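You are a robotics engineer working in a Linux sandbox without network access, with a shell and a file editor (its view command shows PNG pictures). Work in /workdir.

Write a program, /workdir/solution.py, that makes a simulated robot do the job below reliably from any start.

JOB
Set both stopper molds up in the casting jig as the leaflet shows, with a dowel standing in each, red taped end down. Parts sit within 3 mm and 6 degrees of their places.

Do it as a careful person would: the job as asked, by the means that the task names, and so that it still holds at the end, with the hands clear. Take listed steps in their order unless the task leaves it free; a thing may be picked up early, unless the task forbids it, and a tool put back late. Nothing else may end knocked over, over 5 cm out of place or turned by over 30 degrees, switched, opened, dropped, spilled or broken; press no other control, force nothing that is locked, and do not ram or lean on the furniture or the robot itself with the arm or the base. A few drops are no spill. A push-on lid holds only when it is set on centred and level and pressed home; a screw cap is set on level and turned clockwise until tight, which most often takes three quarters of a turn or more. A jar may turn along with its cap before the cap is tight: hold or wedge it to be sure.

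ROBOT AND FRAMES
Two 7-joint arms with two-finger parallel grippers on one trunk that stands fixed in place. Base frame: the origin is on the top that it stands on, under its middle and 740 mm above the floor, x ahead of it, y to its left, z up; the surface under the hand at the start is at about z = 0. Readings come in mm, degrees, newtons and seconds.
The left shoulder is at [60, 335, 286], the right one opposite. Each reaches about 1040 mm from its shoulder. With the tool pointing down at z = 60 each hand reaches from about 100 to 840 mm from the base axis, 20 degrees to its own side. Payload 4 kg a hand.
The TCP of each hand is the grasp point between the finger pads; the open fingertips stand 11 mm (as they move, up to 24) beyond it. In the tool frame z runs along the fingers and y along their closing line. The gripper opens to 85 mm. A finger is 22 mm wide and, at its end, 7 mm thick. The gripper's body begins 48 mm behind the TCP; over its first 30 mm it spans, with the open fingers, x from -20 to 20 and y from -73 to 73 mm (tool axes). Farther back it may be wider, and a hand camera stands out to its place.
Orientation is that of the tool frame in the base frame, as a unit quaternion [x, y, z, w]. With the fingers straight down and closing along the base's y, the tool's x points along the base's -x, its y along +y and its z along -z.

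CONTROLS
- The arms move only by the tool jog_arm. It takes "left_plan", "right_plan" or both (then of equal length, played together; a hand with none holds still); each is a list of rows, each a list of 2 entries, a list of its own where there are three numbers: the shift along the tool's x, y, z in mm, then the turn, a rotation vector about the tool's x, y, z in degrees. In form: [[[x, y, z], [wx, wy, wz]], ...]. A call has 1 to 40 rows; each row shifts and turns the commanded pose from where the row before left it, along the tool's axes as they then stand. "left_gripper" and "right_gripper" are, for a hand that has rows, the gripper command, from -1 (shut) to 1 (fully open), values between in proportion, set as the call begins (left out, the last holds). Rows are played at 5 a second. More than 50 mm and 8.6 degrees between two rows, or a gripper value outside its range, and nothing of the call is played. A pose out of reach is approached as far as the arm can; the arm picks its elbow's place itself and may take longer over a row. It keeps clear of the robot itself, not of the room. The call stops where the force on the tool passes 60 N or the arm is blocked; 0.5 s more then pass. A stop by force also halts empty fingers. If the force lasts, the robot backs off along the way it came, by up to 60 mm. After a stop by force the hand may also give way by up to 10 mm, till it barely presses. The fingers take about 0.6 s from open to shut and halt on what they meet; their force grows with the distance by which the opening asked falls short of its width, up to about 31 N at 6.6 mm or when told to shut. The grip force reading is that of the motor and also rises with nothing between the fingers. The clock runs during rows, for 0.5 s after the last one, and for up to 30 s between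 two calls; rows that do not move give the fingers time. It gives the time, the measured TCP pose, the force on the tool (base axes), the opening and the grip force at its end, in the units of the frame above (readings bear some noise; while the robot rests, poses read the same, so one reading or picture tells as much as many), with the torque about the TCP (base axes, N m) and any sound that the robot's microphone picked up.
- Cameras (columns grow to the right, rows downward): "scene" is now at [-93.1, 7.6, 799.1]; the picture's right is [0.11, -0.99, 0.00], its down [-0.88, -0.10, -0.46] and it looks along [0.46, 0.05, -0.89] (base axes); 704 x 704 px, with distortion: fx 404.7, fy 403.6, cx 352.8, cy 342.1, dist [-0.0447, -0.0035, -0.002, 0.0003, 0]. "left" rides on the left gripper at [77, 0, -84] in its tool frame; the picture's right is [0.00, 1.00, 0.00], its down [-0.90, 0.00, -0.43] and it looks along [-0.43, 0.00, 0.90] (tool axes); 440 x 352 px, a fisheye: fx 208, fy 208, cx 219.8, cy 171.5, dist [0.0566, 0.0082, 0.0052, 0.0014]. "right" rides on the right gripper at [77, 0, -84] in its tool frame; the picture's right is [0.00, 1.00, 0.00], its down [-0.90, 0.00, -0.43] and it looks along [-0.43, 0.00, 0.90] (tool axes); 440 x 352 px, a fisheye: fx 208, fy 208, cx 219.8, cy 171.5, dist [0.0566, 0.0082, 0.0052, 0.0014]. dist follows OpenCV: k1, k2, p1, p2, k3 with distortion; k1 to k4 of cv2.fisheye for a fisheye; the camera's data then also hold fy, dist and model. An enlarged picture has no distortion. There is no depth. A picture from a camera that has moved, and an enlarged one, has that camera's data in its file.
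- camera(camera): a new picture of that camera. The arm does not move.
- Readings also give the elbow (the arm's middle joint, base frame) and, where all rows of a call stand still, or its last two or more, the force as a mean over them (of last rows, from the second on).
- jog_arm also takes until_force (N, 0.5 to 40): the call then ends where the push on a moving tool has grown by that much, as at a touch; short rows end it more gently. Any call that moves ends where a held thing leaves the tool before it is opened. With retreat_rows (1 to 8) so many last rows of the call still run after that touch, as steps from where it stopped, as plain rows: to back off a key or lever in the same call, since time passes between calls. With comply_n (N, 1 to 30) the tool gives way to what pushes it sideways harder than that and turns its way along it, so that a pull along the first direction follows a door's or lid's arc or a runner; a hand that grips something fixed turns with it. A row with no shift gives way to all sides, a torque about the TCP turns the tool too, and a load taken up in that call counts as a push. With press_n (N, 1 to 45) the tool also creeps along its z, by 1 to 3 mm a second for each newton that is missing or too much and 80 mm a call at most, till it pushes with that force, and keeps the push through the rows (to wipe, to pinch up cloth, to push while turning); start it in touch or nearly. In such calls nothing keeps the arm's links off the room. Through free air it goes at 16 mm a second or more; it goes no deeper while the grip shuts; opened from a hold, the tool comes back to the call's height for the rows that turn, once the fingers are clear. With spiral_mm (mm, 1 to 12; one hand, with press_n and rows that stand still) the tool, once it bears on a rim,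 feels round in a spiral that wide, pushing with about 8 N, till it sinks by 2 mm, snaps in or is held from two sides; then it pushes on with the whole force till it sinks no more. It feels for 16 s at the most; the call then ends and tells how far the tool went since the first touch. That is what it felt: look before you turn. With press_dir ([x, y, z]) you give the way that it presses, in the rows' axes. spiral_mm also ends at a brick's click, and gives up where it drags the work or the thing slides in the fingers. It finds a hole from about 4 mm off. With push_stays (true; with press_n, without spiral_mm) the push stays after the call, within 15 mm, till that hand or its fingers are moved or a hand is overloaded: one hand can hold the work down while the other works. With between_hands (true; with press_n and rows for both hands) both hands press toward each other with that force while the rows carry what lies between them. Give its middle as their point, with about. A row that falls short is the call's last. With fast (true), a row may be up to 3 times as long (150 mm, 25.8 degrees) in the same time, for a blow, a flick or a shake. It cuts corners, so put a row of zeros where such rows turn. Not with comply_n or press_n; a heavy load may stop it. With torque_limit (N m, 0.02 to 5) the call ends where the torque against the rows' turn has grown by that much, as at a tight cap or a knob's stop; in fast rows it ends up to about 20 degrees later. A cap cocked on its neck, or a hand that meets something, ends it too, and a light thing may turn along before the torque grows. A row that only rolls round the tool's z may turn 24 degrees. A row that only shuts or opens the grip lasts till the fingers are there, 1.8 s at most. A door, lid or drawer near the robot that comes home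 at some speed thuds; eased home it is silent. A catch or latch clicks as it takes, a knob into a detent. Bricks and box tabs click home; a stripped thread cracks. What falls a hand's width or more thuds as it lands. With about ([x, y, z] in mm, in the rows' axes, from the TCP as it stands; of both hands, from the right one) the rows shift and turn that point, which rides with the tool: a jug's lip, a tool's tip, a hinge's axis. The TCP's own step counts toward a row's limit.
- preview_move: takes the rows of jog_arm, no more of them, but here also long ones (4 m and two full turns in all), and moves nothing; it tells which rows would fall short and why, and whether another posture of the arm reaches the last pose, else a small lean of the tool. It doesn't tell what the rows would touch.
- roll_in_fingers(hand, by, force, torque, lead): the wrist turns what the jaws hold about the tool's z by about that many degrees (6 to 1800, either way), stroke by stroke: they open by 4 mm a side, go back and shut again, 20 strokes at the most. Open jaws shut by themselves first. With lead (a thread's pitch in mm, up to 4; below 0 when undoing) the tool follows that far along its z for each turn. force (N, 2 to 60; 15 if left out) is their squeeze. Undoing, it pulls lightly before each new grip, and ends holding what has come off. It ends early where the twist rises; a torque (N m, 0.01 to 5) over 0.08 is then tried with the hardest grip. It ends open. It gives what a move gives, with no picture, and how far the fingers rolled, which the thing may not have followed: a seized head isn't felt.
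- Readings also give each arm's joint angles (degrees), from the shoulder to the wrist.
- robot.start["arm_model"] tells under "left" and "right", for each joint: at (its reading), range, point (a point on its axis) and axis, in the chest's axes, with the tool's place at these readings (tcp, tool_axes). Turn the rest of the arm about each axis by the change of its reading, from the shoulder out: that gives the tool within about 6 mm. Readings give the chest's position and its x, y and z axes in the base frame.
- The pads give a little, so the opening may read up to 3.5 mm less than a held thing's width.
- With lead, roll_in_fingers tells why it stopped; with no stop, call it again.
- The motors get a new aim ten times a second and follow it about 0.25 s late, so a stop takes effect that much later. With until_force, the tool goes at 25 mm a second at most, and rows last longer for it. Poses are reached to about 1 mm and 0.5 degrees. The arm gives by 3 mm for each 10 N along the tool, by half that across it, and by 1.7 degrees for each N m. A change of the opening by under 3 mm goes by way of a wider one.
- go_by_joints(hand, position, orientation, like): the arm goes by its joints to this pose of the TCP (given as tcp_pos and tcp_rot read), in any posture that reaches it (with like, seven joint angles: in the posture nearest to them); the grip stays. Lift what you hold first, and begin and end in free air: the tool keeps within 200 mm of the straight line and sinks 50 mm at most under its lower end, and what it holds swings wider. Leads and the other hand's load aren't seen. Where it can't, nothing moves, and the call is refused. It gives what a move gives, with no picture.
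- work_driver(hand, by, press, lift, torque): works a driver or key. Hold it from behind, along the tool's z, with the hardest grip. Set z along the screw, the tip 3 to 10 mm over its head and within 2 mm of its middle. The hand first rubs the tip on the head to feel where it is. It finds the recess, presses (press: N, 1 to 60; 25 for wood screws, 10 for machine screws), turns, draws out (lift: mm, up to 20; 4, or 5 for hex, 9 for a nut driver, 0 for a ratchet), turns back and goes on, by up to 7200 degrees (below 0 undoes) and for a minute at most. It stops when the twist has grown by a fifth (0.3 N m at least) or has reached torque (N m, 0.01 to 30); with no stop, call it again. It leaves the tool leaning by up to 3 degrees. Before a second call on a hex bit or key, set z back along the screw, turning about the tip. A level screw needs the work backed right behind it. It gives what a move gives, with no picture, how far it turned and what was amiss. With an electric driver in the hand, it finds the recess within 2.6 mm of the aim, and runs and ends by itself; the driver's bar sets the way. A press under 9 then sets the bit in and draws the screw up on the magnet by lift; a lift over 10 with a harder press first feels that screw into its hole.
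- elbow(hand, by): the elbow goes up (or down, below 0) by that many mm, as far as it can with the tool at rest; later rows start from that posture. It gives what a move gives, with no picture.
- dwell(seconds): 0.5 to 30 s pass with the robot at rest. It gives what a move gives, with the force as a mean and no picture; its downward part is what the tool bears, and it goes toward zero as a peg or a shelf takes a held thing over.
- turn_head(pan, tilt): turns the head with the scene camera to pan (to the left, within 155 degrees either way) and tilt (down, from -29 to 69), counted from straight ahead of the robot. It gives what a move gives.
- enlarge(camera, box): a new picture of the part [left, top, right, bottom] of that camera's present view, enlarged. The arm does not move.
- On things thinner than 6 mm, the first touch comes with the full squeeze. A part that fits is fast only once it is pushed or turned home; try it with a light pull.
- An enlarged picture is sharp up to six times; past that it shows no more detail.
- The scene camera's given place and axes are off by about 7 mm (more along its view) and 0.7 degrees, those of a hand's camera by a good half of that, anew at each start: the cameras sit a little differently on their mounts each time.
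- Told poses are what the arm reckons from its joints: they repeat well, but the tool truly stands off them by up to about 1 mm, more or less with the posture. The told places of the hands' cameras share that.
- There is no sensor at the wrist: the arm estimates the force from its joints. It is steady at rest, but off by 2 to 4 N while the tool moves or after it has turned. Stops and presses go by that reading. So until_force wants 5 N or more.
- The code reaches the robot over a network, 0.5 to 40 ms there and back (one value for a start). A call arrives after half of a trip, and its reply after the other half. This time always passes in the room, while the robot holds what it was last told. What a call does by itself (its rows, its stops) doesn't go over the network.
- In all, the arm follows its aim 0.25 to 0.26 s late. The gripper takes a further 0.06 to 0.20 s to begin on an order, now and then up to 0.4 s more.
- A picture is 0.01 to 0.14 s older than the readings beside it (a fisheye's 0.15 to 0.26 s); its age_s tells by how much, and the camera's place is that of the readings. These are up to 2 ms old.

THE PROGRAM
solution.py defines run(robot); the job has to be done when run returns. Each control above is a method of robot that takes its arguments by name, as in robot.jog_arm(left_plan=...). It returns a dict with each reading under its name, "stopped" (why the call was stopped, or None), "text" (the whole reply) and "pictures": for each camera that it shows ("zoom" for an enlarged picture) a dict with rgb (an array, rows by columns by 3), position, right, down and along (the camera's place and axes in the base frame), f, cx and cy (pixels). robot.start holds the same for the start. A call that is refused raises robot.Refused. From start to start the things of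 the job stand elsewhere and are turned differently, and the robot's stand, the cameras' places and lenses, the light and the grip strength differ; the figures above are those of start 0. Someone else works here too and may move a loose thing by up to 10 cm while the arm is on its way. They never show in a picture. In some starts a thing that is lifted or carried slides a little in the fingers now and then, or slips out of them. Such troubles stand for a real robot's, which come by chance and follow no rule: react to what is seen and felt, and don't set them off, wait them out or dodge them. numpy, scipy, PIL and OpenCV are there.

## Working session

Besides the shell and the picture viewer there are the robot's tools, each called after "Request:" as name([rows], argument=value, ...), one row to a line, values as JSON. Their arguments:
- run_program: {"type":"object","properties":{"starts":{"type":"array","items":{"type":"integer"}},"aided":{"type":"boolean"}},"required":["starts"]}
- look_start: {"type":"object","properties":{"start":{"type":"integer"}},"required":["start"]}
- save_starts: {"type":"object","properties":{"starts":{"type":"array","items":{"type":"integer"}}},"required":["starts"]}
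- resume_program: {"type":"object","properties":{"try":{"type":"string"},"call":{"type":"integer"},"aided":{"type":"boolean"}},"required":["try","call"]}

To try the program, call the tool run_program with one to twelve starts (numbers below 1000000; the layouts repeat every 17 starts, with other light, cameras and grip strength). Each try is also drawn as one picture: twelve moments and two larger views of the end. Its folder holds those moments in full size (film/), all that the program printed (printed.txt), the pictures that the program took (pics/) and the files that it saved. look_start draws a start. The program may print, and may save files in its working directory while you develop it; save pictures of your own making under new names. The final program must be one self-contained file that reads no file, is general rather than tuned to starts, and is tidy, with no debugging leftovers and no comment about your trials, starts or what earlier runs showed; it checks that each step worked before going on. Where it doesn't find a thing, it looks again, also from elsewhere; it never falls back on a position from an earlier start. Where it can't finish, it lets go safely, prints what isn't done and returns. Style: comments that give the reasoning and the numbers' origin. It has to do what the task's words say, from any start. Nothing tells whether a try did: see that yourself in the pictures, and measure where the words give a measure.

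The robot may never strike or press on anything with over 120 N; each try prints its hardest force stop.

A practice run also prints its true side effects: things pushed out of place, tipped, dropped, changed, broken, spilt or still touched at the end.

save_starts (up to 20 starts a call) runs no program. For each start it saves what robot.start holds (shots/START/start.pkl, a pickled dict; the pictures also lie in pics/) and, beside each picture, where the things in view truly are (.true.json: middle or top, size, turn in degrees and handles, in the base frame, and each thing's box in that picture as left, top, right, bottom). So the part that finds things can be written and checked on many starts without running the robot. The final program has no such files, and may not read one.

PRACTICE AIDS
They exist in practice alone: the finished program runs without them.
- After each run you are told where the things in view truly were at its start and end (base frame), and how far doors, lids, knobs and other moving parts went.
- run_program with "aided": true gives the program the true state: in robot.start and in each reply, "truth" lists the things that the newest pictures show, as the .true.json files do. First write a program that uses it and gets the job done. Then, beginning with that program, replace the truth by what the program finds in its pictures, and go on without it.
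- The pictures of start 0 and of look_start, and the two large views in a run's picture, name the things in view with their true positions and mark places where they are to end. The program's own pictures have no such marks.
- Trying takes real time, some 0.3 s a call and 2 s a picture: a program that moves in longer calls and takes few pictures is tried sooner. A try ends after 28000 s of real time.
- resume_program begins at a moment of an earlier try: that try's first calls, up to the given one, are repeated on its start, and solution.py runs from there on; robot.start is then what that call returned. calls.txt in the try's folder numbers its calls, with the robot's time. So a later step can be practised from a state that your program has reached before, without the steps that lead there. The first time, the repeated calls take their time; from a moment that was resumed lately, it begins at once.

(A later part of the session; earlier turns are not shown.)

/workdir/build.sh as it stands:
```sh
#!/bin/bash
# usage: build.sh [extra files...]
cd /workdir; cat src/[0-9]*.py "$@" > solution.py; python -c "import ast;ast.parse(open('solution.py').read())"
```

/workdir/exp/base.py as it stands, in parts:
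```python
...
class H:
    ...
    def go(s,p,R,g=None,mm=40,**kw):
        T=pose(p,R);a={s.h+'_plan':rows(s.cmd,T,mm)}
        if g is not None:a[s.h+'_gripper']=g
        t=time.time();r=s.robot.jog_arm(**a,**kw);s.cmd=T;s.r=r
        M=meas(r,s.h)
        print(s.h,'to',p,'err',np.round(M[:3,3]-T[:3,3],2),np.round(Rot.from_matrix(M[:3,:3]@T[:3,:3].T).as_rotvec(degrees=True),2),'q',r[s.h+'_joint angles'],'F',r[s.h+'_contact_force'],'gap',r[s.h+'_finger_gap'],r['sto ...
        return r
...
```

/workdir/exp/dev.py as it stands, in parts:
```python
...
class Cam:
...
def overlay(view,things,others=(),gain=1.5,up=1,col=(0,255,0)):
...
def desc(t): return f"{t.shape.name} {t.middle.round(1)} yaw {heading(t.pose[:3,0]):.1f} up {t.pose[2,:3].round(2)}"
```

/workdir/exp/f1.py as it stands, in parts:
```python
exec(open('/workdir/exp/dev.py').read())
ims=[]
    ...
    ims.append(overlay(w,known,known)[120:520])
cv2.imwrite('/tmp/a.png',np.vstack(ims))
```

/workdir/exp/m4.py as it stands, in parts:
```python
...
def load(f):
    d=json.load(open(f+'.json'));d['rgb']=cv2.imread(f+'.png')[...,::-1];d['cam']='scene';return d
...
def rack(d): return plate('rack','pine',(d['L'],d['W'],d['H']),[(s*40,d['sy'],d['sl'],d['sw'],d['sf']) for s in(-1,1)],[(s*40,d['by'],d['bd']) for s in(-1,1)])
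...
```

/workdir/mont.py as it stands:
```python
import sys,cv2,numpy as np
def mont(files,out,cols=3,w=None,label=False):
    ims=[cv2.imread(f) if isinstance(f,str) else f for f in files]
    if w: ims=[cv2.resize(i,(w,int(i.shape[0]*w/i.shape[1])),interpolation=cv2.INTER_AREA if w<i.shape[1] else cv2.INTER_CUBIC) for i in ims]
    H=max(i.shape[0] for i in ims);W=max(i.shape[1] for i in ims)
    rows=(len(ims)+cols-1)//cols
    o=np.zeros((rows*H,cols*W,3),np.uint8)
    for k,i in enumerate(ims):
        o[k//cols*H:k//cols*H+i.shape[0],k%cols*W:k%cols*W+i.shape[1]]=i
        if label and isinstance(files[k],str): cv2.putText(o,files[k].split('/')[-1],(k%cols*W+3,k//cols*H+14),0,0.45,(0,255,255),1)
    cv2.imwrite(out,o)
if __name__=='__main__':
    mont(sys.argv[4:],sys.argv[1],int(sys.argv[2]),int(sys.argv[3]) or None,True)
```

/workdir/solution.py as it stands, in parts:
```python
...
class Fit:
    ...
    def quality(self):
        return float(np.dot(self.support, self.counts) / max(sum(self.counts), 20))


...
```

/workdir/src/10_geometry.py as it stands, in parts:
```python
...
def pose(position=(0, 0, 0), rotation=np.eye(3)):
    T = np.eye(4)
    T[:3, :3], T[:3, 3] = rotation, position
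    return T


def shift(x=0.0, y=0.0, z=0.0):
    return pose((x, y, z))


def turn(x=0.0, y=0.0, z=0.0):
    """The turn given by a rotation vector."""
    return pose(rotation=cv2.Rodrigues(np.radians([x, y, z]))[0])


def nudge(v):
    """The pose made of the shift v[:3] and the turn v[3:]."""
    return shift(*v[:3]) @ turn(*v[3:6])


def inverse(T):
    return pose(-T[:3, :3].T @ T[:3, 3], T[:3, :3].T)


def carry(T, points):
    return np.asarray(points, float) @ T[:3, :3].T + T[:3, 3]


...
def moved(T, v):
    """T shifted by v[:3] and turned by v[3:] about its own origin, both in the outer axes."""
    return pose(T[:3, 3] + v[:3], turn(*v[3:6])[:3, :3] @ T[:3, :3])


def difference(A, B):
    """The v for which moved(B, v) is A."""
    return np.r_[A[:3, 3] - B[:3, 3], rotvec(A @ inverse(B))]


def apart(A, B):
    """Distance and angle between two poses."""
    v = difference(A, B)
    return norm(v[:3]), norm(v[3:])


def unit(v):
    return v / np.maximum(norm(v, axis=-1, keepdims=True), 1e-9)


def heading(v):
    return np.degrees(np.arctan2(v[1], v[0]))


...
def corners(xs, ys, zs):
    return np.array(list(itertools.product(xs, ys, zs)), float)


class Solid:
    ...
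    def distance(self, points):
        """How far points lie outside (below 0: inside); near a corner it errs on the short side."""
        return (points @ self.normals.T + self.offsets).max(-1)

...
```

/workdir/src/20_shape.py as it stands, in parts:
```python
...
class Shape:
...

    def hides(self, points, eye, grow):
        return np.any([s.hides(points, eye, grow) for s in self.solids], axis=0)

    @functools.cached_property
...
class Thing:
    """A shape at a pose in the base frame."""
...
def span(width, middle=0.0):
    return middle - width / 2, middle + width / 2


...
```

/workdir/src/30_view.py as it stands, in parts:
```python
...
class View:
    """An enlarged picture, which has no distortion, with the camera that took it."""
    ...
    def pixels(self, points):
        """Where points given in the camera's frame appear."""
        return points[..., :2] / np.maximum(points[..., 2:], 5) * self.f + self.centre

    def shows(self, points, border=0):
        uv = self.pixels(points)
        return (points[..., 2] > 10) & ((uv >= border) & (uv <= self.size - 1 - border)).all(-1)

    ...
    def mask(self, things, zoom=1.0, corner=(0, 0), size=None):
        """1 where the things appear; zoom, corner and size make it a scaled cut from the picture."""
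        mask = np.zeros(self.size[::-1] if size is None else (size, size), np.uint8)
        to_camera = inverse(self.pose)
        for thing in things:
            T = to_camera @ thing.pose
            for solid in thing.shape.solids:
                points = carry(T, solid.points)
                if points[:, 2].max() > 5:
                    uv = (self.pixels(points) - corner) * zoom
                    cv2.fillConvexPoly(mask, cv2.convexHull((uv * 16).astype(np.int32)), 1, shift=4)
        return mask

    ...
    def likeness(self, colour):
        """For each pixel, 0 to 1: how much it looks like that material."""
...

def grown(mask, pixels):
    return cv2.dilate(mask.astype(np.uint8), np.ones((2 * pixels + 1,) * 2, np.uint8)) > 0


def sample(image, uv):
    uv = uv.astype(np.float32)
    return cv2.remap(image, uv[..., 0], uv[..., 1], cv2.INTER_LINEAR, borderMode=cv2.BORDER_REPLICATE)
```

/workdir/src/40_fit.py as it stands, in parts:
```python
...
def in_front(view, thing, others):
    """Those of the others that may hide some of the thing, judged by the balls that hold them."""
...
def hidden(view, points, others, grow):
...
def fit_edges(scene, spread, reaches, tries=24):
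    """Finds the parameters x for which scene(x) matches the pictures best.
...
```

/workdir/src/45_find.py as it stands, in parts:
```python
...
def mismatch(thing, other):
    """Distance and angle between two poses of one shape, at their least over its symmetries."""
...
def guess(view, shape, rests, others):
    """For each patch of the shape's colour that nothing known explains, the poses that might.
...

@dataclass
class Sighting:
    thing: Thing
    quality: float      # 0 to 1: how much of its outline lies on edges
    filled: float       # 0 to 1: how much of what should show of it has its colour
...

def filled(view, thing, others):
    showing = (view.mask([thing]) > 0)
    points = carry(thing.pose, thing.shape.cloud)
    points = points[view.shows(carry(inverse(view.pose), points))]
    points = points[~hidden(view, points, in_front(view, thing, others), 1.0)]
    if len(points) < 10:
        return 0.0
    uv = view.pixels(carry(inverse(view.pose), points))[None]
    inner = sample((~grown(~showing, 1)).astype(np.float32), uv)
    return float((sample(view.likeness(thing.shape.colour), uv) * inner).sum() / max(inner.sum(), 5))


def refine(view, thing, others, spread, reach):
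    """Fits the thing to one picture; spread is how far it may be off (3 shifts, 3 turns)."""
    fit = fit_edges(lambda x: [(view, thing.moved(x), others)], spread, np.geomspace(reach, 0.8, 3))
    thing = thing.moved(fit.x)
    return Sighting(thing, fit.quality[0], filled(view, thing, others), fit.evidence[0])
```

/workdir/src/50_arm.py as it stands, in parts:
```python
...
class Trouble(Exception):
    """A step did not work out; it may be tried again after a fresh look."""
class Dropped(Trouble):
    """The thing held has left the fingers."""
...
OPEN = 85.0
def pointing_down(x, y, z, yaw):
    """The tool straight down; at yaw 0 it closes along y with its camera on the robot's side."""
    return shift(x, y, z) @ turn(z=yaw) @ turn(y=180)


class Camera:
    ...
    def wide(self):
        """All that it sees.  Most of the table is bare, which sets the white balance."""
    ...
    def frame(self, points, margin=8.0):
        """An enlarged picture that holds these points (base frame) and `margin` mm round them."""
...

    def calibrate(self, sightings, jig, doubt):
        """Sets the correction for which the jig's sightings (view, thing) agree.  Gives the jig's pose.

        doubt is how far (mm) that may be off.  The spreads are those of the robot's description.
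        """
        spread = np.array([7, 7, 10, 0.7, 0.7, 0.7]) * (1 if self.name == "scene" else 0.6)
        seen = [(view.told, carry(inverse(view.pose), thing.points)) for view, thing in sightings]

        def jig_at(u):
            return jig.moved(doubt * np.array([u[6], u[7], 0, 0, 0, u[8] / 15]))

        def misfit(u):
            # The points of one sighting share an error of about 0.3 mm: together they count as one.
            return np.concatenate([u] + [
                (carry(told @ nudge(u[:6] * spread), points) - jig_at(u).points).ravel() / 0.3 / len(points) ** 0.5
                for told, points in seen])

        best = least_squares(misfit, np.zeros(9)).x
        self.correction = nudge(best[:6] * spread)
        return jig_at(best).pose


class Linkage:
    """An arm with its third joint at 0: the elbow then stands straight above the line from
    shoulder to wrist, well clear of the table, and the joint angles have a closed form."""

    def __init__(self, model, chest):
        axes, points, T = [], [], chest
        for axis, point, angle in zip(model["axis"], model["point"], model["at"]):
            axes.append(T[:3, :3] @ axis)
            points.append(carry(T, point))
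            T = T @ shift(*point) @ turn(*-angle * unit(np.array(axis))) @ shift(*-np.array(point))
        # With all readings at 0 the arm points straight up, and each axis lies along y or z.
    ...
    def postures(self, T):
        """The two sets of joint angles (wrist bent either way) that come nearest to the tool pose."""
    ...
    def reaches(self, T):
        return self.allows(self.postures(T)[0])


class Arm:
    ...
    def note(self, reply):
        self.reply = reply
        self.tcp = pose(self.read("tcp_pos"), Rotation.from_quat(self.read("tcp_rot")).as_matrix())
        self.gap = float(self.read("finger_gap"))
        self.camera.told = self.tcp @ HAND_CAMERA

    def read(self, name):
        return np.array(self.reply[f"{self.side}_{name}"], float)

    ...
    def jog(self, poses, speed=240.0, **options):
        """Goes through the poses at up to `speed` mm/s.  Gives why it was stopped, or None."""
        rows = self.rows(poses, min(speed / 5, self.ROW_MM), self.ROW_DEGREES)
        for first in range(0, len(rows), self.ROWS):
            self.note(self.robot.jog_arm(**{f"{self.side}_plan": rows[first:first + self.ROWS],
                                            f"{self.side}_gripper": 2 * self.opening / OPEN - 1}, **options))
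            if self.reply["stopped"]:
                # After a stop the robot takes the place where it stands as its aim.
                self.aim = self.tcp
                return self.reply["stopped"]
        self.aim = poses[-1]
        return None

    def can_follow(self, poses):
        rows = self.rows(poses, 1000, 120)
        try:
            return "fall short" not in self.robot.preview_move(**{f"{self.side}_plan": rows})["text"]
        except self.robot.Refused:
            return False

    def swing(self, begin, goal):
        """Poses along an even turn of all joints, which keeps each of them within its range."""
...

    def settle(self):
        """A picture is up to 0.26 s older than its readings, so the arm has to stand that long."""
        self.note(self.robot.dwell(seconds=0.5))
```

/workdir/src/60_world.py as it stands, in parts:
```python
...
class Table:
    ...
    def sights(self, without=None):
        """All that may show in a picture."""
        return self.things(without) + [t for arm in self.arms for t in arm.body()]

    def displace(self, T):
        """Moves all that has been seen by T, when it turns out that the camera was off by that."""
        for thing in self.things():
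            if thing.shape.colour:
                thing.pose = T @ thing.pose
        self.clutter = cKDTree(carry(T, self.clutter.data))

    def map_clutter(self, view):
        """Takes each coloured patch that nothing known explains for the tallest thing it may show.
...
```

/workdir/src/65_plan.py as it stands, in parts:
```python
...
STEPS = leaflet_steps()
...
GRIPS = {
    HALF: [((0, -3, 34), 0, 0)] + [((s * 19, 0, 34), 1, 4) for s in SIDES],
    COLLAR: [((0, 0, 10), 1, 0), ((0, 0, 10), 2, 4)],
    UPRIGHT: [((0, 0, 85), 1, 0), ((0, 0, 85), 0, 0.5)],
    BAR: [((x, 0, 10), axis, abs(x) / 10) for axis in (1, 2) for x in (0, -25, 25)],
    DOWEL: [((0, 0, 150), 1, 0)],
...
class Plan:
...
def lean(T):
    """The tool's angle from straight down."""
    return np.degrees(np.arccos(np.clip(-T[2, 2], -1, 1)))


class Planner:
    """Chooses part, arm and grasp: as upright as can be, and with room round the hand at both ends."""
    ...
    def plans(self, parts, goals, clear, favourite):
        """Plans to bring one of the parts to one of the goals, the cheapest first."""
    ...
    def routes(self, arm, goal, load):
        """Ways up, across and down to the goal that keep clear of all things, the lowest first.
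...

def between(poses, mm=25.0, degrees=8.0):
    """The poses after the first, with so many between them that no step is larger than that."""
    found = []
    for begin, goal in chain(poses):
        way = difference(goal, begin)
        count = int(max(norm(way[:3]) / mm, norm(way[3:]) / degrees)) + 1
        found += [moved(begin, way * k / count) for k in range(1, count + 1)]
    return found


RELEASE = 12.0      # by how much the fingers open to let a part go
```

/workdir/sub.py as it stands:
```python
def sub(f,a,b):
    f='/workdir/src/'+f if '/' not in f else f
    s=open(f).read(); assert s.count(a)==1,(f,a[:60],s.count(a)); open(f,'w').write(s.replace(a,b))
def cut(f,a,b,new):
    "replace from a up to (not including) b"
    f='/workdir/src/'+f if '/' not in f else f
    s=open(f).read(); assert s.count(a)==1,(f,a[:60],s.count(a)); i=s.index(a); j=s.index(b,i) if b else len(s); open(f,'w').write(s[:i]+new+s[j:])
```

```bash
cd /workdir && python - <<'E'
from sub import *
cut('65_plan.py','def between(poses','RELEASE = 12','')
sub('65_plan.py','''RELEASE = 12.0      # by how much the fingers open to let a part go


''','')
sub('65_plan.py','''

@dataclass
class Grasp:''','''RELEASE = 10.0      # by how much the fingers open to let a part go


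@dataclass
class Grasp:''')
sub('10_geometry.py','def unit(v):','''def between(poses, mm=25.0, degrees=8.0):
    """The poses after the first, with so many between them that no step is larger than that."""
    found = []
    for begin, goal in zip(poses, poses[1:]):
        way = difference(goal, begin)
        count = int(max(norm(way[:3]) / mm, norm(way[3:]) / degrees)) + 1
        found += [moved(begin, way * k / count) for k in range(1, count + 1)]
    return found


def unit(v):''')
E
cat > src/70_eyes.py <<'E'
# ---------------------------------------------------------------------------
# Looking: what the cameras add to what is known.
# ---------------------------------------------------------------------------

# How far a thing may be from where it is thought to be (3 shifts, 3 turns).
LYING_FLAT = (5, 5, 0.7, 0.2, 0.2, 5)
ANYHOW = (3, 3, 3, 3, 3, 3)


def lies_flat(thing):
    heights = thing.points[:, 2]
    return abs(heights.min()) < 3 and np.abs(np.ptp(heights) - thing.shape.size).min() < 2


class Eyes:
    def __init__(self, robot, table):
        self.table = table
        self.head = Camera(robot, "scene")

    def missing(self, shape):
        return sum(step.shape is shape for step in STEPS) - sum(t.shape is shape for t in self.table.things())

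    def right_way_round(self, view, sighting, others):
        """Half a turn leaves the outline of a mold half or dowel much the same: tries each such turn."""
        thing, middle = sighting.thing, sighting.thing.shape.middle
        turned = [Thing(thing.shape, thing.pose @ shift(*middle) @ turn(*v) @ shift(*-middle)) for v in HALF_TURNS]
        if thing.shape is DOWEL:
            def redness(dowel):
                tape = carry(inverse(view.pose) @ dowel.pose, corners([0], [0], np.arange(5, TAPE_LENGTH - 5)))
                return (sample(view.likeness("red"), view.pixels(tape)[None]) * view.shows(tape)).mean()

            if redness(turned[1]) > redness(thing) + 0.2:
                sighting.thing = turned[1]
        elif thing.shape is HALF:
            spread = LYING_FLAT if lies_flat(thing) else ANYHOW
            rival = max((refine(view, t, others, spread, 4) for t in turned), key=lambda s: s.evidence)
            if rival.evidence > 1.05 * sighting.evidence:
                return rival
        return sighting

    def find(self, view, shape, wanted):
        """Up to so many things of that shape that are not yet known, each borne out by a closer picture."""
        found = []
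        rests = shape.rests if shape in GRIPS else shape.rests[:1]
        doubt = 4 if shape is LEAFLET else 1
        for poses in guess(view, shape, rests, self.table.sights())[:wanted + 2] if wanted > 0 else ():
            others = self.table.sights() + [s.thing for s in found]
            close = view if shape is LEAFLET else view.camera.frame(poses[0].points, margin=20)
            best = max((refine(close, t, others, np.multiply(LYING_FLAT, doubt), 10 * doubt) for t in poses),
                       key=lambda s: s.evidence)
            if best.sure and best.evidence > 15:
                found.append(self.right_way_round(close, best, others))
            if sum(s.quality > 0.85 for s in found) >= wanted:
                break
        return [s.thing for s in sorted(found, key=lambda s: -s.quality)[:wanted]]

    def find_fixtures(self, view):
        """Finds the leaflets, the jig and the rack, and sets the head's camera right by the jig."""
        table = self.table
        table.fixed += self.find(view, LEAFLET, 3)
        for jig in self.find(view, JIG, int(table.jig is None)):
            facing = jig.pose[:3, 1] * np.sign(jig.pose[:3, 1] @ jig.middle)
            jig.pose = jig.pose @ turn(z=heading(facing) - heading(jig.pose[:3, 1]))
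            table.jig = Thing(JIG, shift(*jig.middle[:2]) @ turn(z=heading(facing) - 90))
            table.fixed.append(table.jig)
            self.align_head()
        for table.rack in self.find(view, RACK, int(table.rack is None)):
            table.fixed.append(table.rack)

    def see_jig(self, camera):
        """The jig as a camera that is not yet calibrated shows it: (view, thing), or None."""
        jig = self.table.jig
        view = camera.frame(jig.points, margin=25)
        others = self.table.sights(without=jig)
        seen = max((refine(view, jig.moved([x, y, 0, 0, 0, 0]), others, (6, 6, 6, 0.4, 0.4, 1), 15)
                    for x, y in ((0, 0), (9, 9), (9, -9), (-9, 9), (-9, -9))), key=lambda s: s.evidence)
        return (view, seen.thing) if seen.sure else None

    def align_head(self):
        sighting = self.see_jig(self.head)
        if sighting:
            self.head.calibrate([sighting], self.table.jig, doubt=0)

    def find_parts(self, view):
        """Looks for the parts whose whereabouts are not known."""
        table = self.table
        for shape in (COLLAR, HALF, BAR, UPRIGHT):
            table.loose += self.find(view, shape, self.missing(shape))
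        for hole in RACK_HOLES if table.rack else ():
            dowel = Thing(DOWEL, table.rack.pose @ hole)
            vacant = all(norm(t.middle - dowel.middle) > 20 for t in table.loose)
            if self.missing(DOWEL) and vacant and view.shows(carry(inverse(view.pose), dowel.points)).all():
                close = view.camera.frame(dowel.points, margin=15)
                seen = refine(close, dowel, table.sights(), (2, 2, 1, 1.5, 1.5, 0.1), 8)
                if seen.quality > 0.55 and seen.filled > 0.75:
                    table.loose.append(self.right_way_round(close, seen, table.sights()).thing)
        table.loose += self.find(view, DOWEL, self.missing(DOWEL))

    def review(self, view, parts):
        """Checks on those of the parts that the picture should show.  Gives whether all are as known."""
        table, doubtful = self.table, []
        for part in list(parts):
            others = table.sights(without=part)
            if share_in_view(view, part, others) > 0.7:
                seen = refine(view, part, others, LYING_FLAT, 10)
                thin = part.shape is DOWEL
                if seen.filled < 0.6 if thin else (seen.filled < 0.9 or not seen.sure or mismatch(seen.thing, part)[0] > 6):
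                    table.loose.remove(part)
                    doubtful.append(seen)
        if doubtful:
            self.find_parts(view)
            table.loose += [s.thing for s in doubtful if s.sure and self.missing(s.thing.shape) > 0]
        return not doubtful

    def look_at(self, arm, part):
        """A close look from the hand at a part that lies about."""
        arm.settle()
        view, others = arm.camera.frame(part.points, margin=12), self.table.sights(without=part)
        seen = refine(view, part, others, LYING_FLAT if lies_flat(part) else ANYHOW, 10)
        return self.right_way_round(view, seen, others)

    def measure(self, arm, part, focus, anchors, spread):
        """Where the part is, by the hand's camera and the head's together.

        Each is a little off in its own way.  The anchors, whose poses are known, show in the same
        pictures and take that error out.
        """
        arm.settle()
        views = [camera.frame(np.r_[part.points, focus], margin=14) for camera in (arm.camera, self.head)]
        others = [t for t in self.table.sights(without=part) if t not in anchors]
        centre = shift(*focus.mean(0))

        def scene(x):
            entries = []
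            for view, error in zip(views, x[6:].reshape(2, 6)):
                E = centre @ nudge(error) @ inverse(centre)
                shown = [Thing(t.shape, E @ t.pose) for t in [part.moved(x[:6])] + anchors]
                entries += [(view, t, others + [s for s in shown if s is not t]) for t in shown]
            return entries

        fit = fit_edges(scene, np.r_[spread, [1, 1, 1, 0.25, 0.25, 0.3], [0.3, 0.3, 0.3, 0.1, 0.1, 0.05]],
                        np.geomspace(2 * max(spread[:3]), 0.5, 3))
        found = part.moved(fit.x[:6])
        return Sighting(found, fit.quality[0], filled(views[0], found, others + anchors), sum(fit.evidence))


E
python - <<'E'
from sub import *
cut('45_find.py','def filled(view','def refine(','''def points_in_view(view, thing, others):
    """Those of the points spread over the thing that lie in the picture and behind nothing else."""
    points = carry(thing.pose, thing.shape.cloud)
    points = points[view.shows(carry(inverse(view.pose), points))]
    return points[~hidden(view, points, in_front(view, thing, others), 0.3)]


def share_in_view(view, thing, others):
    return len(points_in_view(view, thing, others)) / len(thing.shape.cloud)


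def filled(view, thing, others):
    points = points_in_view(view, thing, others)
    if not len(points):
        return 0.0
    uv = view.pixels(carry(inverse(view.pose), points))[None]
    inner = sample(cv2.erode(view.mask([thing]), None).astype(np.float32), uv)
    return float((sample(view.likeness(thing.shape.colour), uv) * inner).sum() / max(inner.sum(), 5))


''')
sub('50_arm.py','''    def settle(self):''','''    def grip(self, opening):
        """Sets the fingers; a single row that stands still lasts until they are there."""
        self.opening = min(opening, OPEN)
        self.jog([self.aim])

    def by_joints(self, goal):
        """Goes to the goal in the posture that the plans reckon with.  Gives whether it could."""
        try:
            self.note(self.robot.go_by_joints(
                hand=self.side, position=goal[:3, 3].tolist(), like=self.linkage.postures(goal)[0].tolist(),
                orientation=Rotation.from_matrix(goal[:3, :3]).as_quat().tolist()))
        except self.robot.Refused:
            return False
        self.aim = self.tcp if self.reply["stopped"] else goal
        return not self.reply["stopped"]

    def settle(self):''')
sub('50_arm.py','''        self.aim = poses[-1]
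        return None
''','''        self.aim = poses[-1]
        if apart(self.aim, self.tcp)[0] > 20 or apart(self.aim, self.tcp)[1] > 8:
            self.aim = self.tcp
            return "it fell short"
        return None
''')
E
cat > src/80_job.py <<'E'
# ---------------------------------------------------------------------------
# The job.
# ---------------------------------------------------------------------------

TOUCH = 6.0     # N: the least push that the arm's estimate tells from its own noise


class Job:
    def __init__(self, robot):
        self.robot = robot
        self.arms = [Arm(robot, side) for side in ("left", "right")]
        self.table = Table(self.arms)
        self.eyes = Eyes(robot, self.table)
        self.planner = Planner(self.table)
        self.arm = None         # the one arm that is out over the table
        self.load = None        # what it holds, in its tool frame
        self.calibrated = []

    # ----- Moving about -----

    def move(self, poses, speed=240.0, **options):
        """A move that is meant to meet nothing."""
        stopped = self.arm.jog(poses, speed, **options)
        if stopped:
            self.check_load()
            raise Trouble(f"the arm was stopped: {stopped}")

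    def check_load(self):
        if self.load:
            self.arm.settle()
            if self.arm.gap < self.width - 4.5:
                self.load = None
                raise Dropped("the part left the fingers")

    def travel(self, goal):
        for route in itertools.islice(self.planner.routes(self.arm, goal, self.load), 4):
            if self.arm.can_follow(route):
                return self.move(route, 160.0 if self.load else 240.0)
        raise Trouble("there is no clear way for the arm")

    def use(self, arm):
        """Takes the other arm out of the way."""
        if self.arm not in (None, arm):
            self.travel(self.arm.rest)
        self.arm = arm

    # ----- Getting to know the table -----

    def prepare(self):
        for arm in self.arms:
            arm.jog([shift(z=arm.rest[2, 3] - arm.aim[2, 3]) @ arm.aim])
            if not arm.by_joints(arm.rest):
                arm.jog(arm.swing(arm.aim, arm.rest))
        self.robot.turn_head(pan=0, tilt=62)
        self.arms[0].settle()
        self.eyes.find_fixtures(self.eyes.head.wide())
        self.survey()

    def survey(self):
        self.use(None)
        view = self.eyes.head.frame(corners((50, 620), span(1080), [0]))
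        self.eyes.review(view, self.table.loose)
        self.eyes.find_parts(view)
        self.table.map_clutter(self.eyes.head.wide())

    def calibrate(self, arm):
        """Views of the jig with the hand turned three ways tell the camera's error from the jig's."""
        table, sightings = self.table, []
        self.use(arm)
        for along, yaw in ((-50, 170), (0, 90), (50, 10)):
            spot = carry(table.jig.pose, [along * arm.outward, 0, 165])
            self.travel(pointing_down(*spot, yaw * arm.outward))
            arm.settle()
            sightings.append(self.eyes.see_jig(arm.camera))
        sightings = [s for s in sightings if s]
        if len(sightings) < 2:
            raise Trouble(f"the {arm.side} hand's camera does not show the jig")
        jig = arm.camera.calibrate(sightings, table.jig, doubt=1 if self.calibrated else 12)
        if not self.calibrated:
            table.displace(jig @ inverse(table.jig.pose))
            head = self.eyes.head
            head.correction = inverse(head.told) @ self.moved_by @ head.told @ head.correction
        self.calibrated.append(arm)

    # ----- Handling one part -----

    def pick(self, plan):
        """Takes the part up.  Gives False where things have moved, so that a new plan is needed."""
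        arm, part, table = plan.arm, plan.part, self.table

        def grasp_pose(back=0.0):
            return part.pose @ plan.grasp.tool @ shift(z=-back)

        def still_there(mm, degrees):
            seen = self.eyes.look_at(arm, part)
            if seen.quality < 0.55 or seen.filled < 0.8:
                table.loose.remove(part)
                return False
            off, turned = mismatch(seen.thing, part)
            part.pose = seen.thing.pose
            return off < mm and turned < degrees

        self.use(arm)
        arm.opening = plan.opening
        backs = [b for b in (Planner.HIGH, 105) if arm.linkage.reaches(grasp_pose(b))] + [Planner.LOOK]
        self.travel(grasp_pose(backs[0]))
        arm.settle()
        if not self.eyes.review(arm.camera.wide(), [t for t in table.loose if norm(t.middle - part.middle) < 280]):
            return False
        self.move([grasp_pose(Planner.LOOK)], 100)
        if not still_there(8, 8):
            return False
        self.move([grasp_pose(Planner.LOOK - 25)], 60)
        touched = arm.jog([grasp_pose()], 25, until_force=TOUCH)
        if touched or not still_there(4, 5):
            self.move([arm.aim @ shift(z=-Planner.LOOK)], 60)
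            return False
        if apart(grasp_pose(), arm.tcp)[0] > 1.5:
            arm.jog([grasp_pose()], 10, until_force=TOUCH)
        arm.grip(0)
        self.width = plan.grasp.width
        if not self.width - 4.5 < arm.gap < self.width + 2:
            arm.grip(plan.opening)
            self.move([arm.aim @ shift(z=-Planner.LOOK)], 60)
            raise Trouble("the fingers did not close on the part")
        table.loose.remove(part)
        self.load = Thing(part.shape, inverse(arm.tcp) @ part.pose)
        self.move([shift(*plan.lift) @ arm.aim], 40)
        return True

    def held(self):
        return Thing(self.load.shape, self.arm.tcp @ self.load.pose)

    def insert(self, step, goal):
        arm, table = self.arm, self.table
        anchors = [table.jig] + [t for t in table.placed.values() if t.shape is BAR]
        focus = Thing(step.shape, goal).points

        def tool_at(height):
            return shift(z=height) @ goal @ inverse(self.load.pose)

        def measure(spread):
            seen = self.eyes.measure(arm, self.held(), focus, anchors, spread)
            self.load.pose = inverse(arm.tcp) @ seen.thing.pose

        self.travel(tool_at(step.clear + 20))
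        measure(ANYHOW)
        self.move([tool_at(step.clear + 4)], 25)
        measure([1] * 6)
        for _ in range(6):
            error = difference(shift(z=step.clear + 3) @ goal, self.held().pose)
            log('servo', error, arm.read('joint angles'))
            if norm(error[:2]) < 0.25:
                break
            self.move([shift(*error[:2], -0.2) @ arm.aim], 10)
        stopped = arm.jog([shift(z=-difference(self.held().pose, goal)[2] - 4) @ arm.aim], 8, until_force=TOUCH)
        log('down', stopped, arm.reply['text'][:200], difference(goal, self.held().pose), arm.read('contact_force'))
        self.check_load()
        if difference(self.held().pose, goal)[2] > 3:
            arm.jog([arm.aim], press_n=10, spiral_mm=2)
            arm.aim = arm.tcp
            log('spiral', arm.reply['text'][:400], difference(goal, self.held().pose), arm.read('contact_force'))
        arm.jog([shift(z=0.5) @ arm.aim], 10)
        arm.grip(self.width + RELEASE)
        part, self.load = self.held(), None
        self.move([arm.aim @ shift(z=-Planner.LOOK)], 50)
        seen = self.eyes.measure(arm, part, focus, anchors, [2] * 6)
        log('placed', step.name, difference(seen.thing.pose, goal), seen.quality, seen.filled)
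        table.placed[step] = seen.thing

    def do(self, step):
        table = self.table
        for _ in range(5):
            if any(self.eyes.missing(shape) for shape in GRIPS):
                self.survey()
            parts = [t for t in table.loose if t.shape is step.shape]
            place = table.jig.pose @ step.place
            plan = next(self.planner.plans(parts, [place @ s for s in step.shape.symmetries], step.clear, self.arm))
            if plan.arm not in self.calibrated:
                self.calibrate(plan.arm)
            elif self.pick(plan):
                return self.insert(step, plan.goal)


def run(robot):
    job = Job(robot)
    job.prepare()
    for step in STEPS:
        job.do(step)
E
python - <<'E'
from sub import *
sub('80_job.py','''            table.displace(jig @ inverse(table.jig.pose))
            head = self.eyes.head
            head.correction = inverse(head.told) @ self.moved_by @ head.told @ head.correction
''','''            error, head = jig @ inverse(table.jig.pose), self.eyes.head
            table.displace(error)
            head.correction = inverse(head.told) @ error @ head.told @ head.correction
''')
E
cat > exp/log.py <<'E'


# ---- development logging (not part of the final program) ----
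import time as _time, traceback as _tb, pickle as _pickle
_LOG = open('log.txt', 'w'); _CLOCK = [0.0, 0]; _TRUTH = {}
def _fmt(a):
    if isinstance(a, Thing): return f"<{a.shape.name} {_fmt(a.middle)} yaw {heading(a.pose[:3,0]):.1f} up {_fmt(a.pose[2,:3])}>"
    if isinstance(a, Sighting): return f"{_fmt(a.thing)} q{a.quality:.2f} f{a.filled:.2f} e{a.evidence:.0f}"
    if isinstance(a, Plan): T=a.part.pose@a.grasp.tool; return f"Plan({a.arm.side} {_fmt(a.part)} tcp {_fmt(T[:3,3])} lean {lean(T):.0f}/{lean(a.goal@a.grasp.tool):.0f} cam {heading(T[:3,0]):.0f}/{heading((a.goal@a.grasp.tool)[:3,0]):.0f} w {a.grasp.width:.0f} gc {a.grasp.cost:.1f} open {a.opening} cost {a.cost:.1f})"
    if isinstance(a, (Shape, Step)): return a.name
    if isinstance(a, Arm): return a.side
    if isinstance(a, View): return f"pic{a.number}"
    if isinstance(a, Camera): return a.name
    if isinstance(a, np.ndarray) and a.shape == (4, 4): return f"T({_fmt(a[:3,3])} cam {heading(a[:3,0]):.0f} lean {lean(a):.0f})"
    if isinstance(a, np.ndarray) and a.ndim > 1: return f"arr{a.shape}"
    if isinstance(a, (np.ndarray, list, tuple)): return '[' + ' '.join(map(_fmt, a)) + ']'
    if isinstance(a, (float, np.floating)): return f"{a:.2f}".rstrip('0').rstrip('.') if abs(a) < 20 else f"{a:.1f}"
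    return str(a)
def log(*a): print(f"{_CLOCK[0]:.0f}s #{_CLOCK[1]}", *map(_fmt, a), file=_LOG, flush=True)
def _trace(cls, name, args=True):
    f = getattr(cls, name, None)
    if f is None: return
    def g(self, *a, **k):
        t = _time.process_time()
        if args == 'enter': log('>', name, *a)
        try: r = f(self, *a, **k)
        except Trouble as e: log('!', name, repr(e)); raise
        if args != 'enter' or r is not None: log(name, *(a if args is True else ()), '->', r, f"({_time.process_time()-t:.1f})")
        return r
    setattr(cls, name, g)
for _n in ('find', 'see_jig'): _trace(Eyes, _n)
for _n in ('look_at', 'measure', 'review', 'in_hand', 'find_anyhow'): _trace(Eyes, _n, False)
for _n in ('do', 'pick', 'insert', 'survey', 'calibrate', 'travel', 'set_aside', 'search', 'release', 'recover'): _trace(Job, _n, 'enter')
_cal = Camera.calibrate
def _cal2(self, s, jig, doubt):
    r = _cal(self, s, jig, doubt); log('calibrated', self.name, difference(self.correction, np.eye(4)), r[:3, 3], heading(r[:3, 0])); return r
Camera.calibrate = _cal2
_enl = Camera.enlarge; _JOB = []
def _enl2(self, box):
    v = _enl(self, box); v.number = _CLOCK[1]; job = _JOB[0]
    things = [(t.shape.name, t.pose) for t in job.table.things() + ([job.held()] if job.load else [])]
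    _pickle.dump(dict(rgb=cv2.imencode('.png', v.rgb.astype(np.uint8))[1], f=v.f, cx=v.centre[0], cy=v.centre[1], told=v.told, correction=self.correction, grey=self.grey, name=self.name,
                      things=things, hands=[(a.gap, a.tcp) for a in job.arms]), open(f'v{v.number}.pkl', 'wb'))
    return v
Camera.enlarge = _enl2
_init = Job.__init__
def _init2(self, robot): _init(self, robot); _JOB.append(self)
Job.__init__ = _init2
class _Spy:
    def __init__(s, r): s._r = r; s.start = r.start; s.Refused = r.Refused
    def __getattr__(s, n):
        def f(**k):
            try: r = getattr(s._r, n)(**k)
            except s.Refused as e: log('REFUSED', n, str(e)[:200]); raise
            _CLOCK[0] = r.get('time_s', _CLOCK[0]); _CLOCK[1] += 1
            with open('calls.log', 'a') as o: print(_CLOCK[1], n, {a: (len(b) if 'plan' in a else b) for a, b in k.items()}, r['text'].replace('\n', ' | '), file=o)
            if n == 'preview_move' and 'fall short' in r['text']: log('preview', r['text'][:250].replace('\n', ' '))
            if r.get('stopped') and 'until_force' not in k: log('STOPPED', r['stopped'])
            for key in r:
                if 'sound' in key or 'heard' in key: log('SOUND', r[key])
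            if r.get('truth'):
                with open('truth.log', 'a') as o: print(_CLOCK[1], _CLOCK[0], [(t['name'], t['centre'], t['yaw'], t['tilt']) for t in (r['truth']['things'] if isinstance(r['truth'], dict) else r['truth']) if 'centre' in t], file=o)
            return r
        return f
_run = run
def run(robot):
    try: _run(_Spy(robot))
    except Exception: log(_tb.format_exc()); print('EXC', _tb.format_exc()[-300:])
    log('end', _time.process_time())
E
cat >> exp/dev.py <<'E'
BYNAME={s.name:s for s in (HALF,COLLAR,UPRIGHT,BAR,DOWEL,JIG,RACK,LEAFLET,TRUNK,ARM_BASE)}
def rundir(r):
    return sorted(glob.glob(f'/workdir/runs/*_start{r}'))[-1] if '_' not in str(r) else f'/workdir/runs/{r}'
def loadv(r,n):
    d=pickle.load(open(f'{rundir(r)}/v{n}.pkl','rb'));d['rgb']=cv2.imdecode(d['rgb'],1);c=Cam(d['grey']);c.told=d['told'];c.correction=d['correction'];c.name=d['name']
    v=View(d,c);v.things=[Thing(BYNAME[n],T) for n,T in d['things']];v.hands=[Thing(hand(round(g)),T) for g,T in d['hands']];return v
E
cat > exp/show.py <<'E'
# usage: show.py start|rundir tile cols n1 n2 ...   (n with suffix r = raw, no overlay)
exec(open('/workdir/exp/dev.py').read())
r,tile,cols=sys.argv[1],int(sys.argv[2]),int(sys.argv[3]);ims=[]
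have=sorted(int(f.split('/v')[-1][:-4]) for f in glob.glob(rundir(r)+'/v*.pkl'));ns=[]
for a in sys.argv[4:]:
    raw=a.endswith('r');a=a.rstrip('r')
    if '-' in a: lo,hi=map(int,a.split('-'));ns+=[(n,raw) for n in have if lo<=n<=hi]
    else: ns.append((int(a),raw))
for n,raw in ns:
    v=loadv(r,n);al=v.things+v.hands;im=cv2.resize(overlay(v,[] if raw else al,al,gain=1.4),(tile,tile),interpolation=cv2.INTER_AREA if tile<v.size[0] else cv2.INTER_CUBIC)
    cv2.putText(im,f'{n} {v.camera.name}',(4,16),0,.55,(0,255,255),1);ims.append(im)
while len(ims)%cols: ims.append(ims[0]*0)
cv2.imwrite('/tmp/a.png',np.vstack([np.hstack(ims[i:i+cols]) for i in range(0,len(ims),cols)]))
E
./build.sh exp/log.py
```

```text
(no output)
```

Request:
run_program(starts=[2], aided=true)

```text
start 2: the program ran to its end; ended at 40 s after 39 calls; force stops 0; side effects: none; picture: runs/009_start2/film.png
truly, at the start (base frame, mm): mold half middle [135.0, 218.0, 23.0], turned -25.0 degrees; mold half middle [149.0, -26.0, 23.0], turned -81.0 degrees; mold half middle [453.0, 256.0, 23.0], turned 113.0 degrees; mold half middle [282.0, 401.0, 23.0], turned 56.0 degrees; mold collar middle [349.0, 241.0, 10.0], turned 105.0 degrees; upright middle [466.0, -62.0, 62.0], turned 141.0 degrees; taped dowel middle [350.0, -235.0, 89.0], turned -90.0 degrees; upright middle [209.0, -373.0, 62.0], turned -18.0 degrees; taped dowel middle [350.0, -315.0, 89.0], turned -90.0 degrees; bridge bar middle [240.0, -25.0, 10.0], turned -85.0 degrees; leaflet middle [608.0, -53.0, 133.0], turned -89.0 degrees; brass post middle [392.0, -440.0, 93.0], turned -90.0 degrees; long stem middle [392.0, -480.0, 55.0], turned -90.0 degrees; short stem middle [348.0, -460.0, 35.0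], turned -90.0 degrees; long stem middle [392.0, -520.0, 55.0], turned -90.0 degrees; short stem middle [348.0, -500.0, 35.0], turned -90.0 degrees
truly, at the end (base frame, mm): mold half middle [135.0, 218.0, 23.0], turned -25.0 degrees; mold half middle [149.0, -26.0, 23.0], turned -81.0 degrees; mold half middle [453.0, 256.0, 23.0], turned 113.0 degrees; mold half middle [282.0, 401.0, 23.0], turned 56.0 degrees; mold collar middle [349.0, 241.0, 10.0], turned 105.0 degrees; upright middle [466.0, -62.0, 62.0], turned 141.0 degrees; taped dowel middle [350.0, -235.0, 89.0], turned -90.0 degrees; upright middle [209.0, -373.0, 62.0], turned -18.0 degrees; taped dowel middle [350.0, -315.0, 89.0], turned -90.0 degrees; bridge bar middle [240.0, -25.0, 10.0], turned -85.0 degrees; leaflet middle [608.0, -53.0, 133.0], turned -89.0 degrees; brass post middle [392.0, -560.0, 93.0], turned -90.0 degrees; brass post middle [392.0, -440.0, 93.0], turned -90.0 degrees; raindrop middle [243.0, -618.0, 18.0], turned -90.0 degrees; raindrop middle [243.0, -674.0, 18.0], turned -90.0 degrees; raindrop middle [243.0, -562.0, 18.0], turned -90.0 degrees
EXC ~~~~~~~^^^^^^^^^^
  File "solution.py", line 1556, in g
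    try: r = f(self, *a, **k)
             ~^^^^^^^^^^^^^^^
  File "solution.py", line 1418, in calibrate
    raise Trouble(f"the {arm.side} hand's camera does not show the jig")
<run_path>.Trouble: the left hand's camera does not show the jig
```

```bash
cd /workdir && wc -l solution.py src/*; cut -c1-330 runs/009_start2/log.txt | head -30; python exp/show.py 2 440 3 31-39
```

```text
  1599 solution.py
    14 src/00_head.py
   105 src/10_geometry.py
   127 src/20_shape.py
    97 src/25_kit.py
    95 src/30_view.py
   143 src/40_fit.py
   139 src/45_find.py
   231 src/50_arm.py
    58 src/60_world.py
   186 src/65_plan.py
   146 src/70_eyes.py
   189 src/80_job.py
  3129 total
11s #7 find pic7 leaflet 3 -> [<leaflet [612.4 -66.3 132.1] yaw -89.1 up [0 -0 1]> <leaflet [606.5 -661.3 133.2] yaw -89.0 up [-0.01 -0.01 1]>] (0.5)
11s #8 find pic7 jig 1 -> [<jig [338.3 -32.4 9.21] yaw 89.7 up [-0 0 1]>] (0.3)
11s #9 see_jig scene -> [pic9 <jig [338.9 -32.4 8.04] yaw -90.4 up [0.01 0 1]>] (0.3)
11s #9 calibrated scene [4.24 -1.83 -3.94 -0.03 -0.27 0.04] [338.3 -32.4 0] -90.3
11s #10 find pic7 dowel rack 1 -> [<dowel rack [377.5 -288.2 12.08] yaw -90.4 up [0 -0 1]>] (0.4)
11s #10 > survey
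11s #11 review -> True (0.0)
11s #12 find pic11 collar 1 -> [<collar [353.8 228.7 9.21] yaw 104.4 up [0 -0 1]>] (0.2)
11s #16 find pic11 mold half 4 -> [<mold half [456.3 241.7 24.3] yaw 112.8 up [-0 -0 1]> <mold half [139.4 206.3 24.3] yaw -25.9 up [0 -0 1]> <mold half [287.2 388.1 23.6] yaw 55.8 up [0 0 1]>] (2.3)
11s #17 find pic11 bridge bar 1 -> [<bridge bar [242.9 -37.1 10.64] yaw 94.5 up [-0 -0 1]>] (1.5)
11s #21 find pic11 upright 2 -> [<upright [210.9 -385.6 61.9] yaw 162.2 up [-0 0.01 1]> <upright [467.6 -75.0 63.2] yaw 140.6 up [-0 0 1]>] (3.6)
11s #23 find pic11 dowel 0 -> [] (0.0)
11s #24 > do left rear mold half
11s #24 > survey
11s #25 review -> True (0.2)
11s #25 find pic25 collar 0 -> [] (0.0)
11s #26 find pic25 mold half 1 -> [<mold half [151.6 -37.4 25.0] yaw -81.7 up [0 -0 1]>] (0.4)
11s #26 find pic25 bridge bar 0 -> [] (0.0)
11s #26 find pic25 upright 0 -> [] (0.0)
11s #26 find pic25 dowel 0 -> [] (0.0)
11s #27 > calibrate left
11s #27 > travel T([338.6 17.6 165.0] cam -10 lean 0)
30s #31 see_jig left -> None (0.3)
30s #31 > travel T([338.3 -32.4 165.0] cam -90 lean 0)
35s #35 see_jig left -> None (0.4)
35s #35 > travel T([338.1 -82.4 165.0] cam -170 lean 0)
40s #39 see_jig left -> None (0.3)
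40s #39 ! calibrate Trouble("the left hand's camera does not show the jig")
40s #39 ! do Trouble("the left hand's camera does not show the jig")
40s #39 Traceback (most recent call last):
```

View /tmp/a.png

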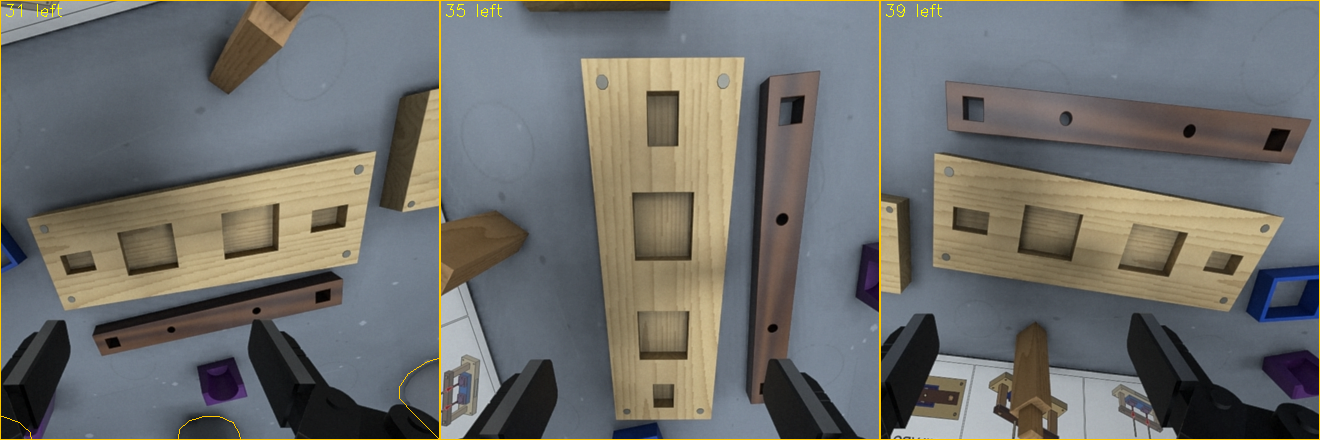

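```bash
cd /workdir && python - <<'E'
from sub import *
cut('30_view.py','        to_camera = inverse(self.pose)\n        for thing','        return mask','''        for thing in things:
            T = inverse(self.pose) @ thing.pose
            for solid in thing.shape.solids_seen_from(inverse(T)[:3, 3]):
                points = beyond(carry(T, solid.points), 20)
                if len(points):
                    uv = (self.pixels(points) - corner) * zoom
                    cv2.fillConvexPoly(mask, cv2.convexHull((uv * 16).astype(np.int32)), 1, shift=4)
''')
sub('30_view.py','def grown(','''def beyond(points, depth):
    """Points that span what lies deeper than that of the convex body which the given ones span."""
    deep = points[:, 2] > depth
    if deep.all():
        return points
    a, b = points[deep, None], points[None, ~deep]
    cuts = a + (b - a) * (a[..., 2:] - depth) / (a[..., 2:] - b[..., 2:])
    return np.r_[points[deep], cuts.reshape(-1, 3)]


def grown(''')
sub('20_shape.py','''    def hides(self, points, eye, grow):
        return np.any([s.hides(points, eye, grow) for s in self.solids], axis=0)
''','''    def solids_seen_from(self, eye):
        """A hand's camera does not see its own housing."""
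        return [s for s in self.solids if s.distance(eye) > 8]

    def hides(self, points, eye, grow):
        return np.any([s.hides(points, eye, grow) for s in self.solids_seen_from(eye)], axis=0)
''')
E
cat > /tmp/t.py <<'E'
exec(open('/workdir/exp/dev.py').read())
v=loadv(2,11);K=v.things+v.hands
for n,g in zip(range(13,17),guess(v,HALF,HALF.rests,K)):
    z=loadv(2,n);print(n,[(desc(s.thing)[10:],round(s.quality,2),round(s.filled,2),int(s.evidence)) for s in sorted([refine(z,t,K,LYING_FLAT,10) for t in g],key=lambda s:-s.evidence)[:2]],len(g))
E
python /tmp/t.py; python exp/show.py 2 360 4 13-16 18-21 22 23 24 35
```

```text
13 [('[456.3 241.7  24.3] yaw 112.8 up [-0. -0.  1.]', np.float64(0.97), 1.0, 336), ('[455.6 241.5  23.2] yaw 112.8 up [-0.    0.01 -1.  ]', np.float64(0.98), 1.0, 184)] 10
14 [('[287.2 388.1  23.6] yaw 55.8 up [0. 0. 1.]', np.float64(0.88), 0.97, 327), ('[287.2 388.1  23.5] yaw -124.2 up [-0. -0.  1.]', np.float64(0.79), 0.97, 199)] 10
15 [('[139.4 206.3  24.3] yaw -25.9 up [ 0. -0.  1.]', np.float64(0.92), 0.95, 328), ('[139.4 206.2  24.3] yaw -25.9 up [ 0. -0.  1.]', np.float64(0.91), 0.95, 325)] 2
16 [('[151.7 -37.4  24.8] yaw -81.7 up [ 0. -0.  1.]', np.float64(0.72), 0.91, 279)] 1
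```

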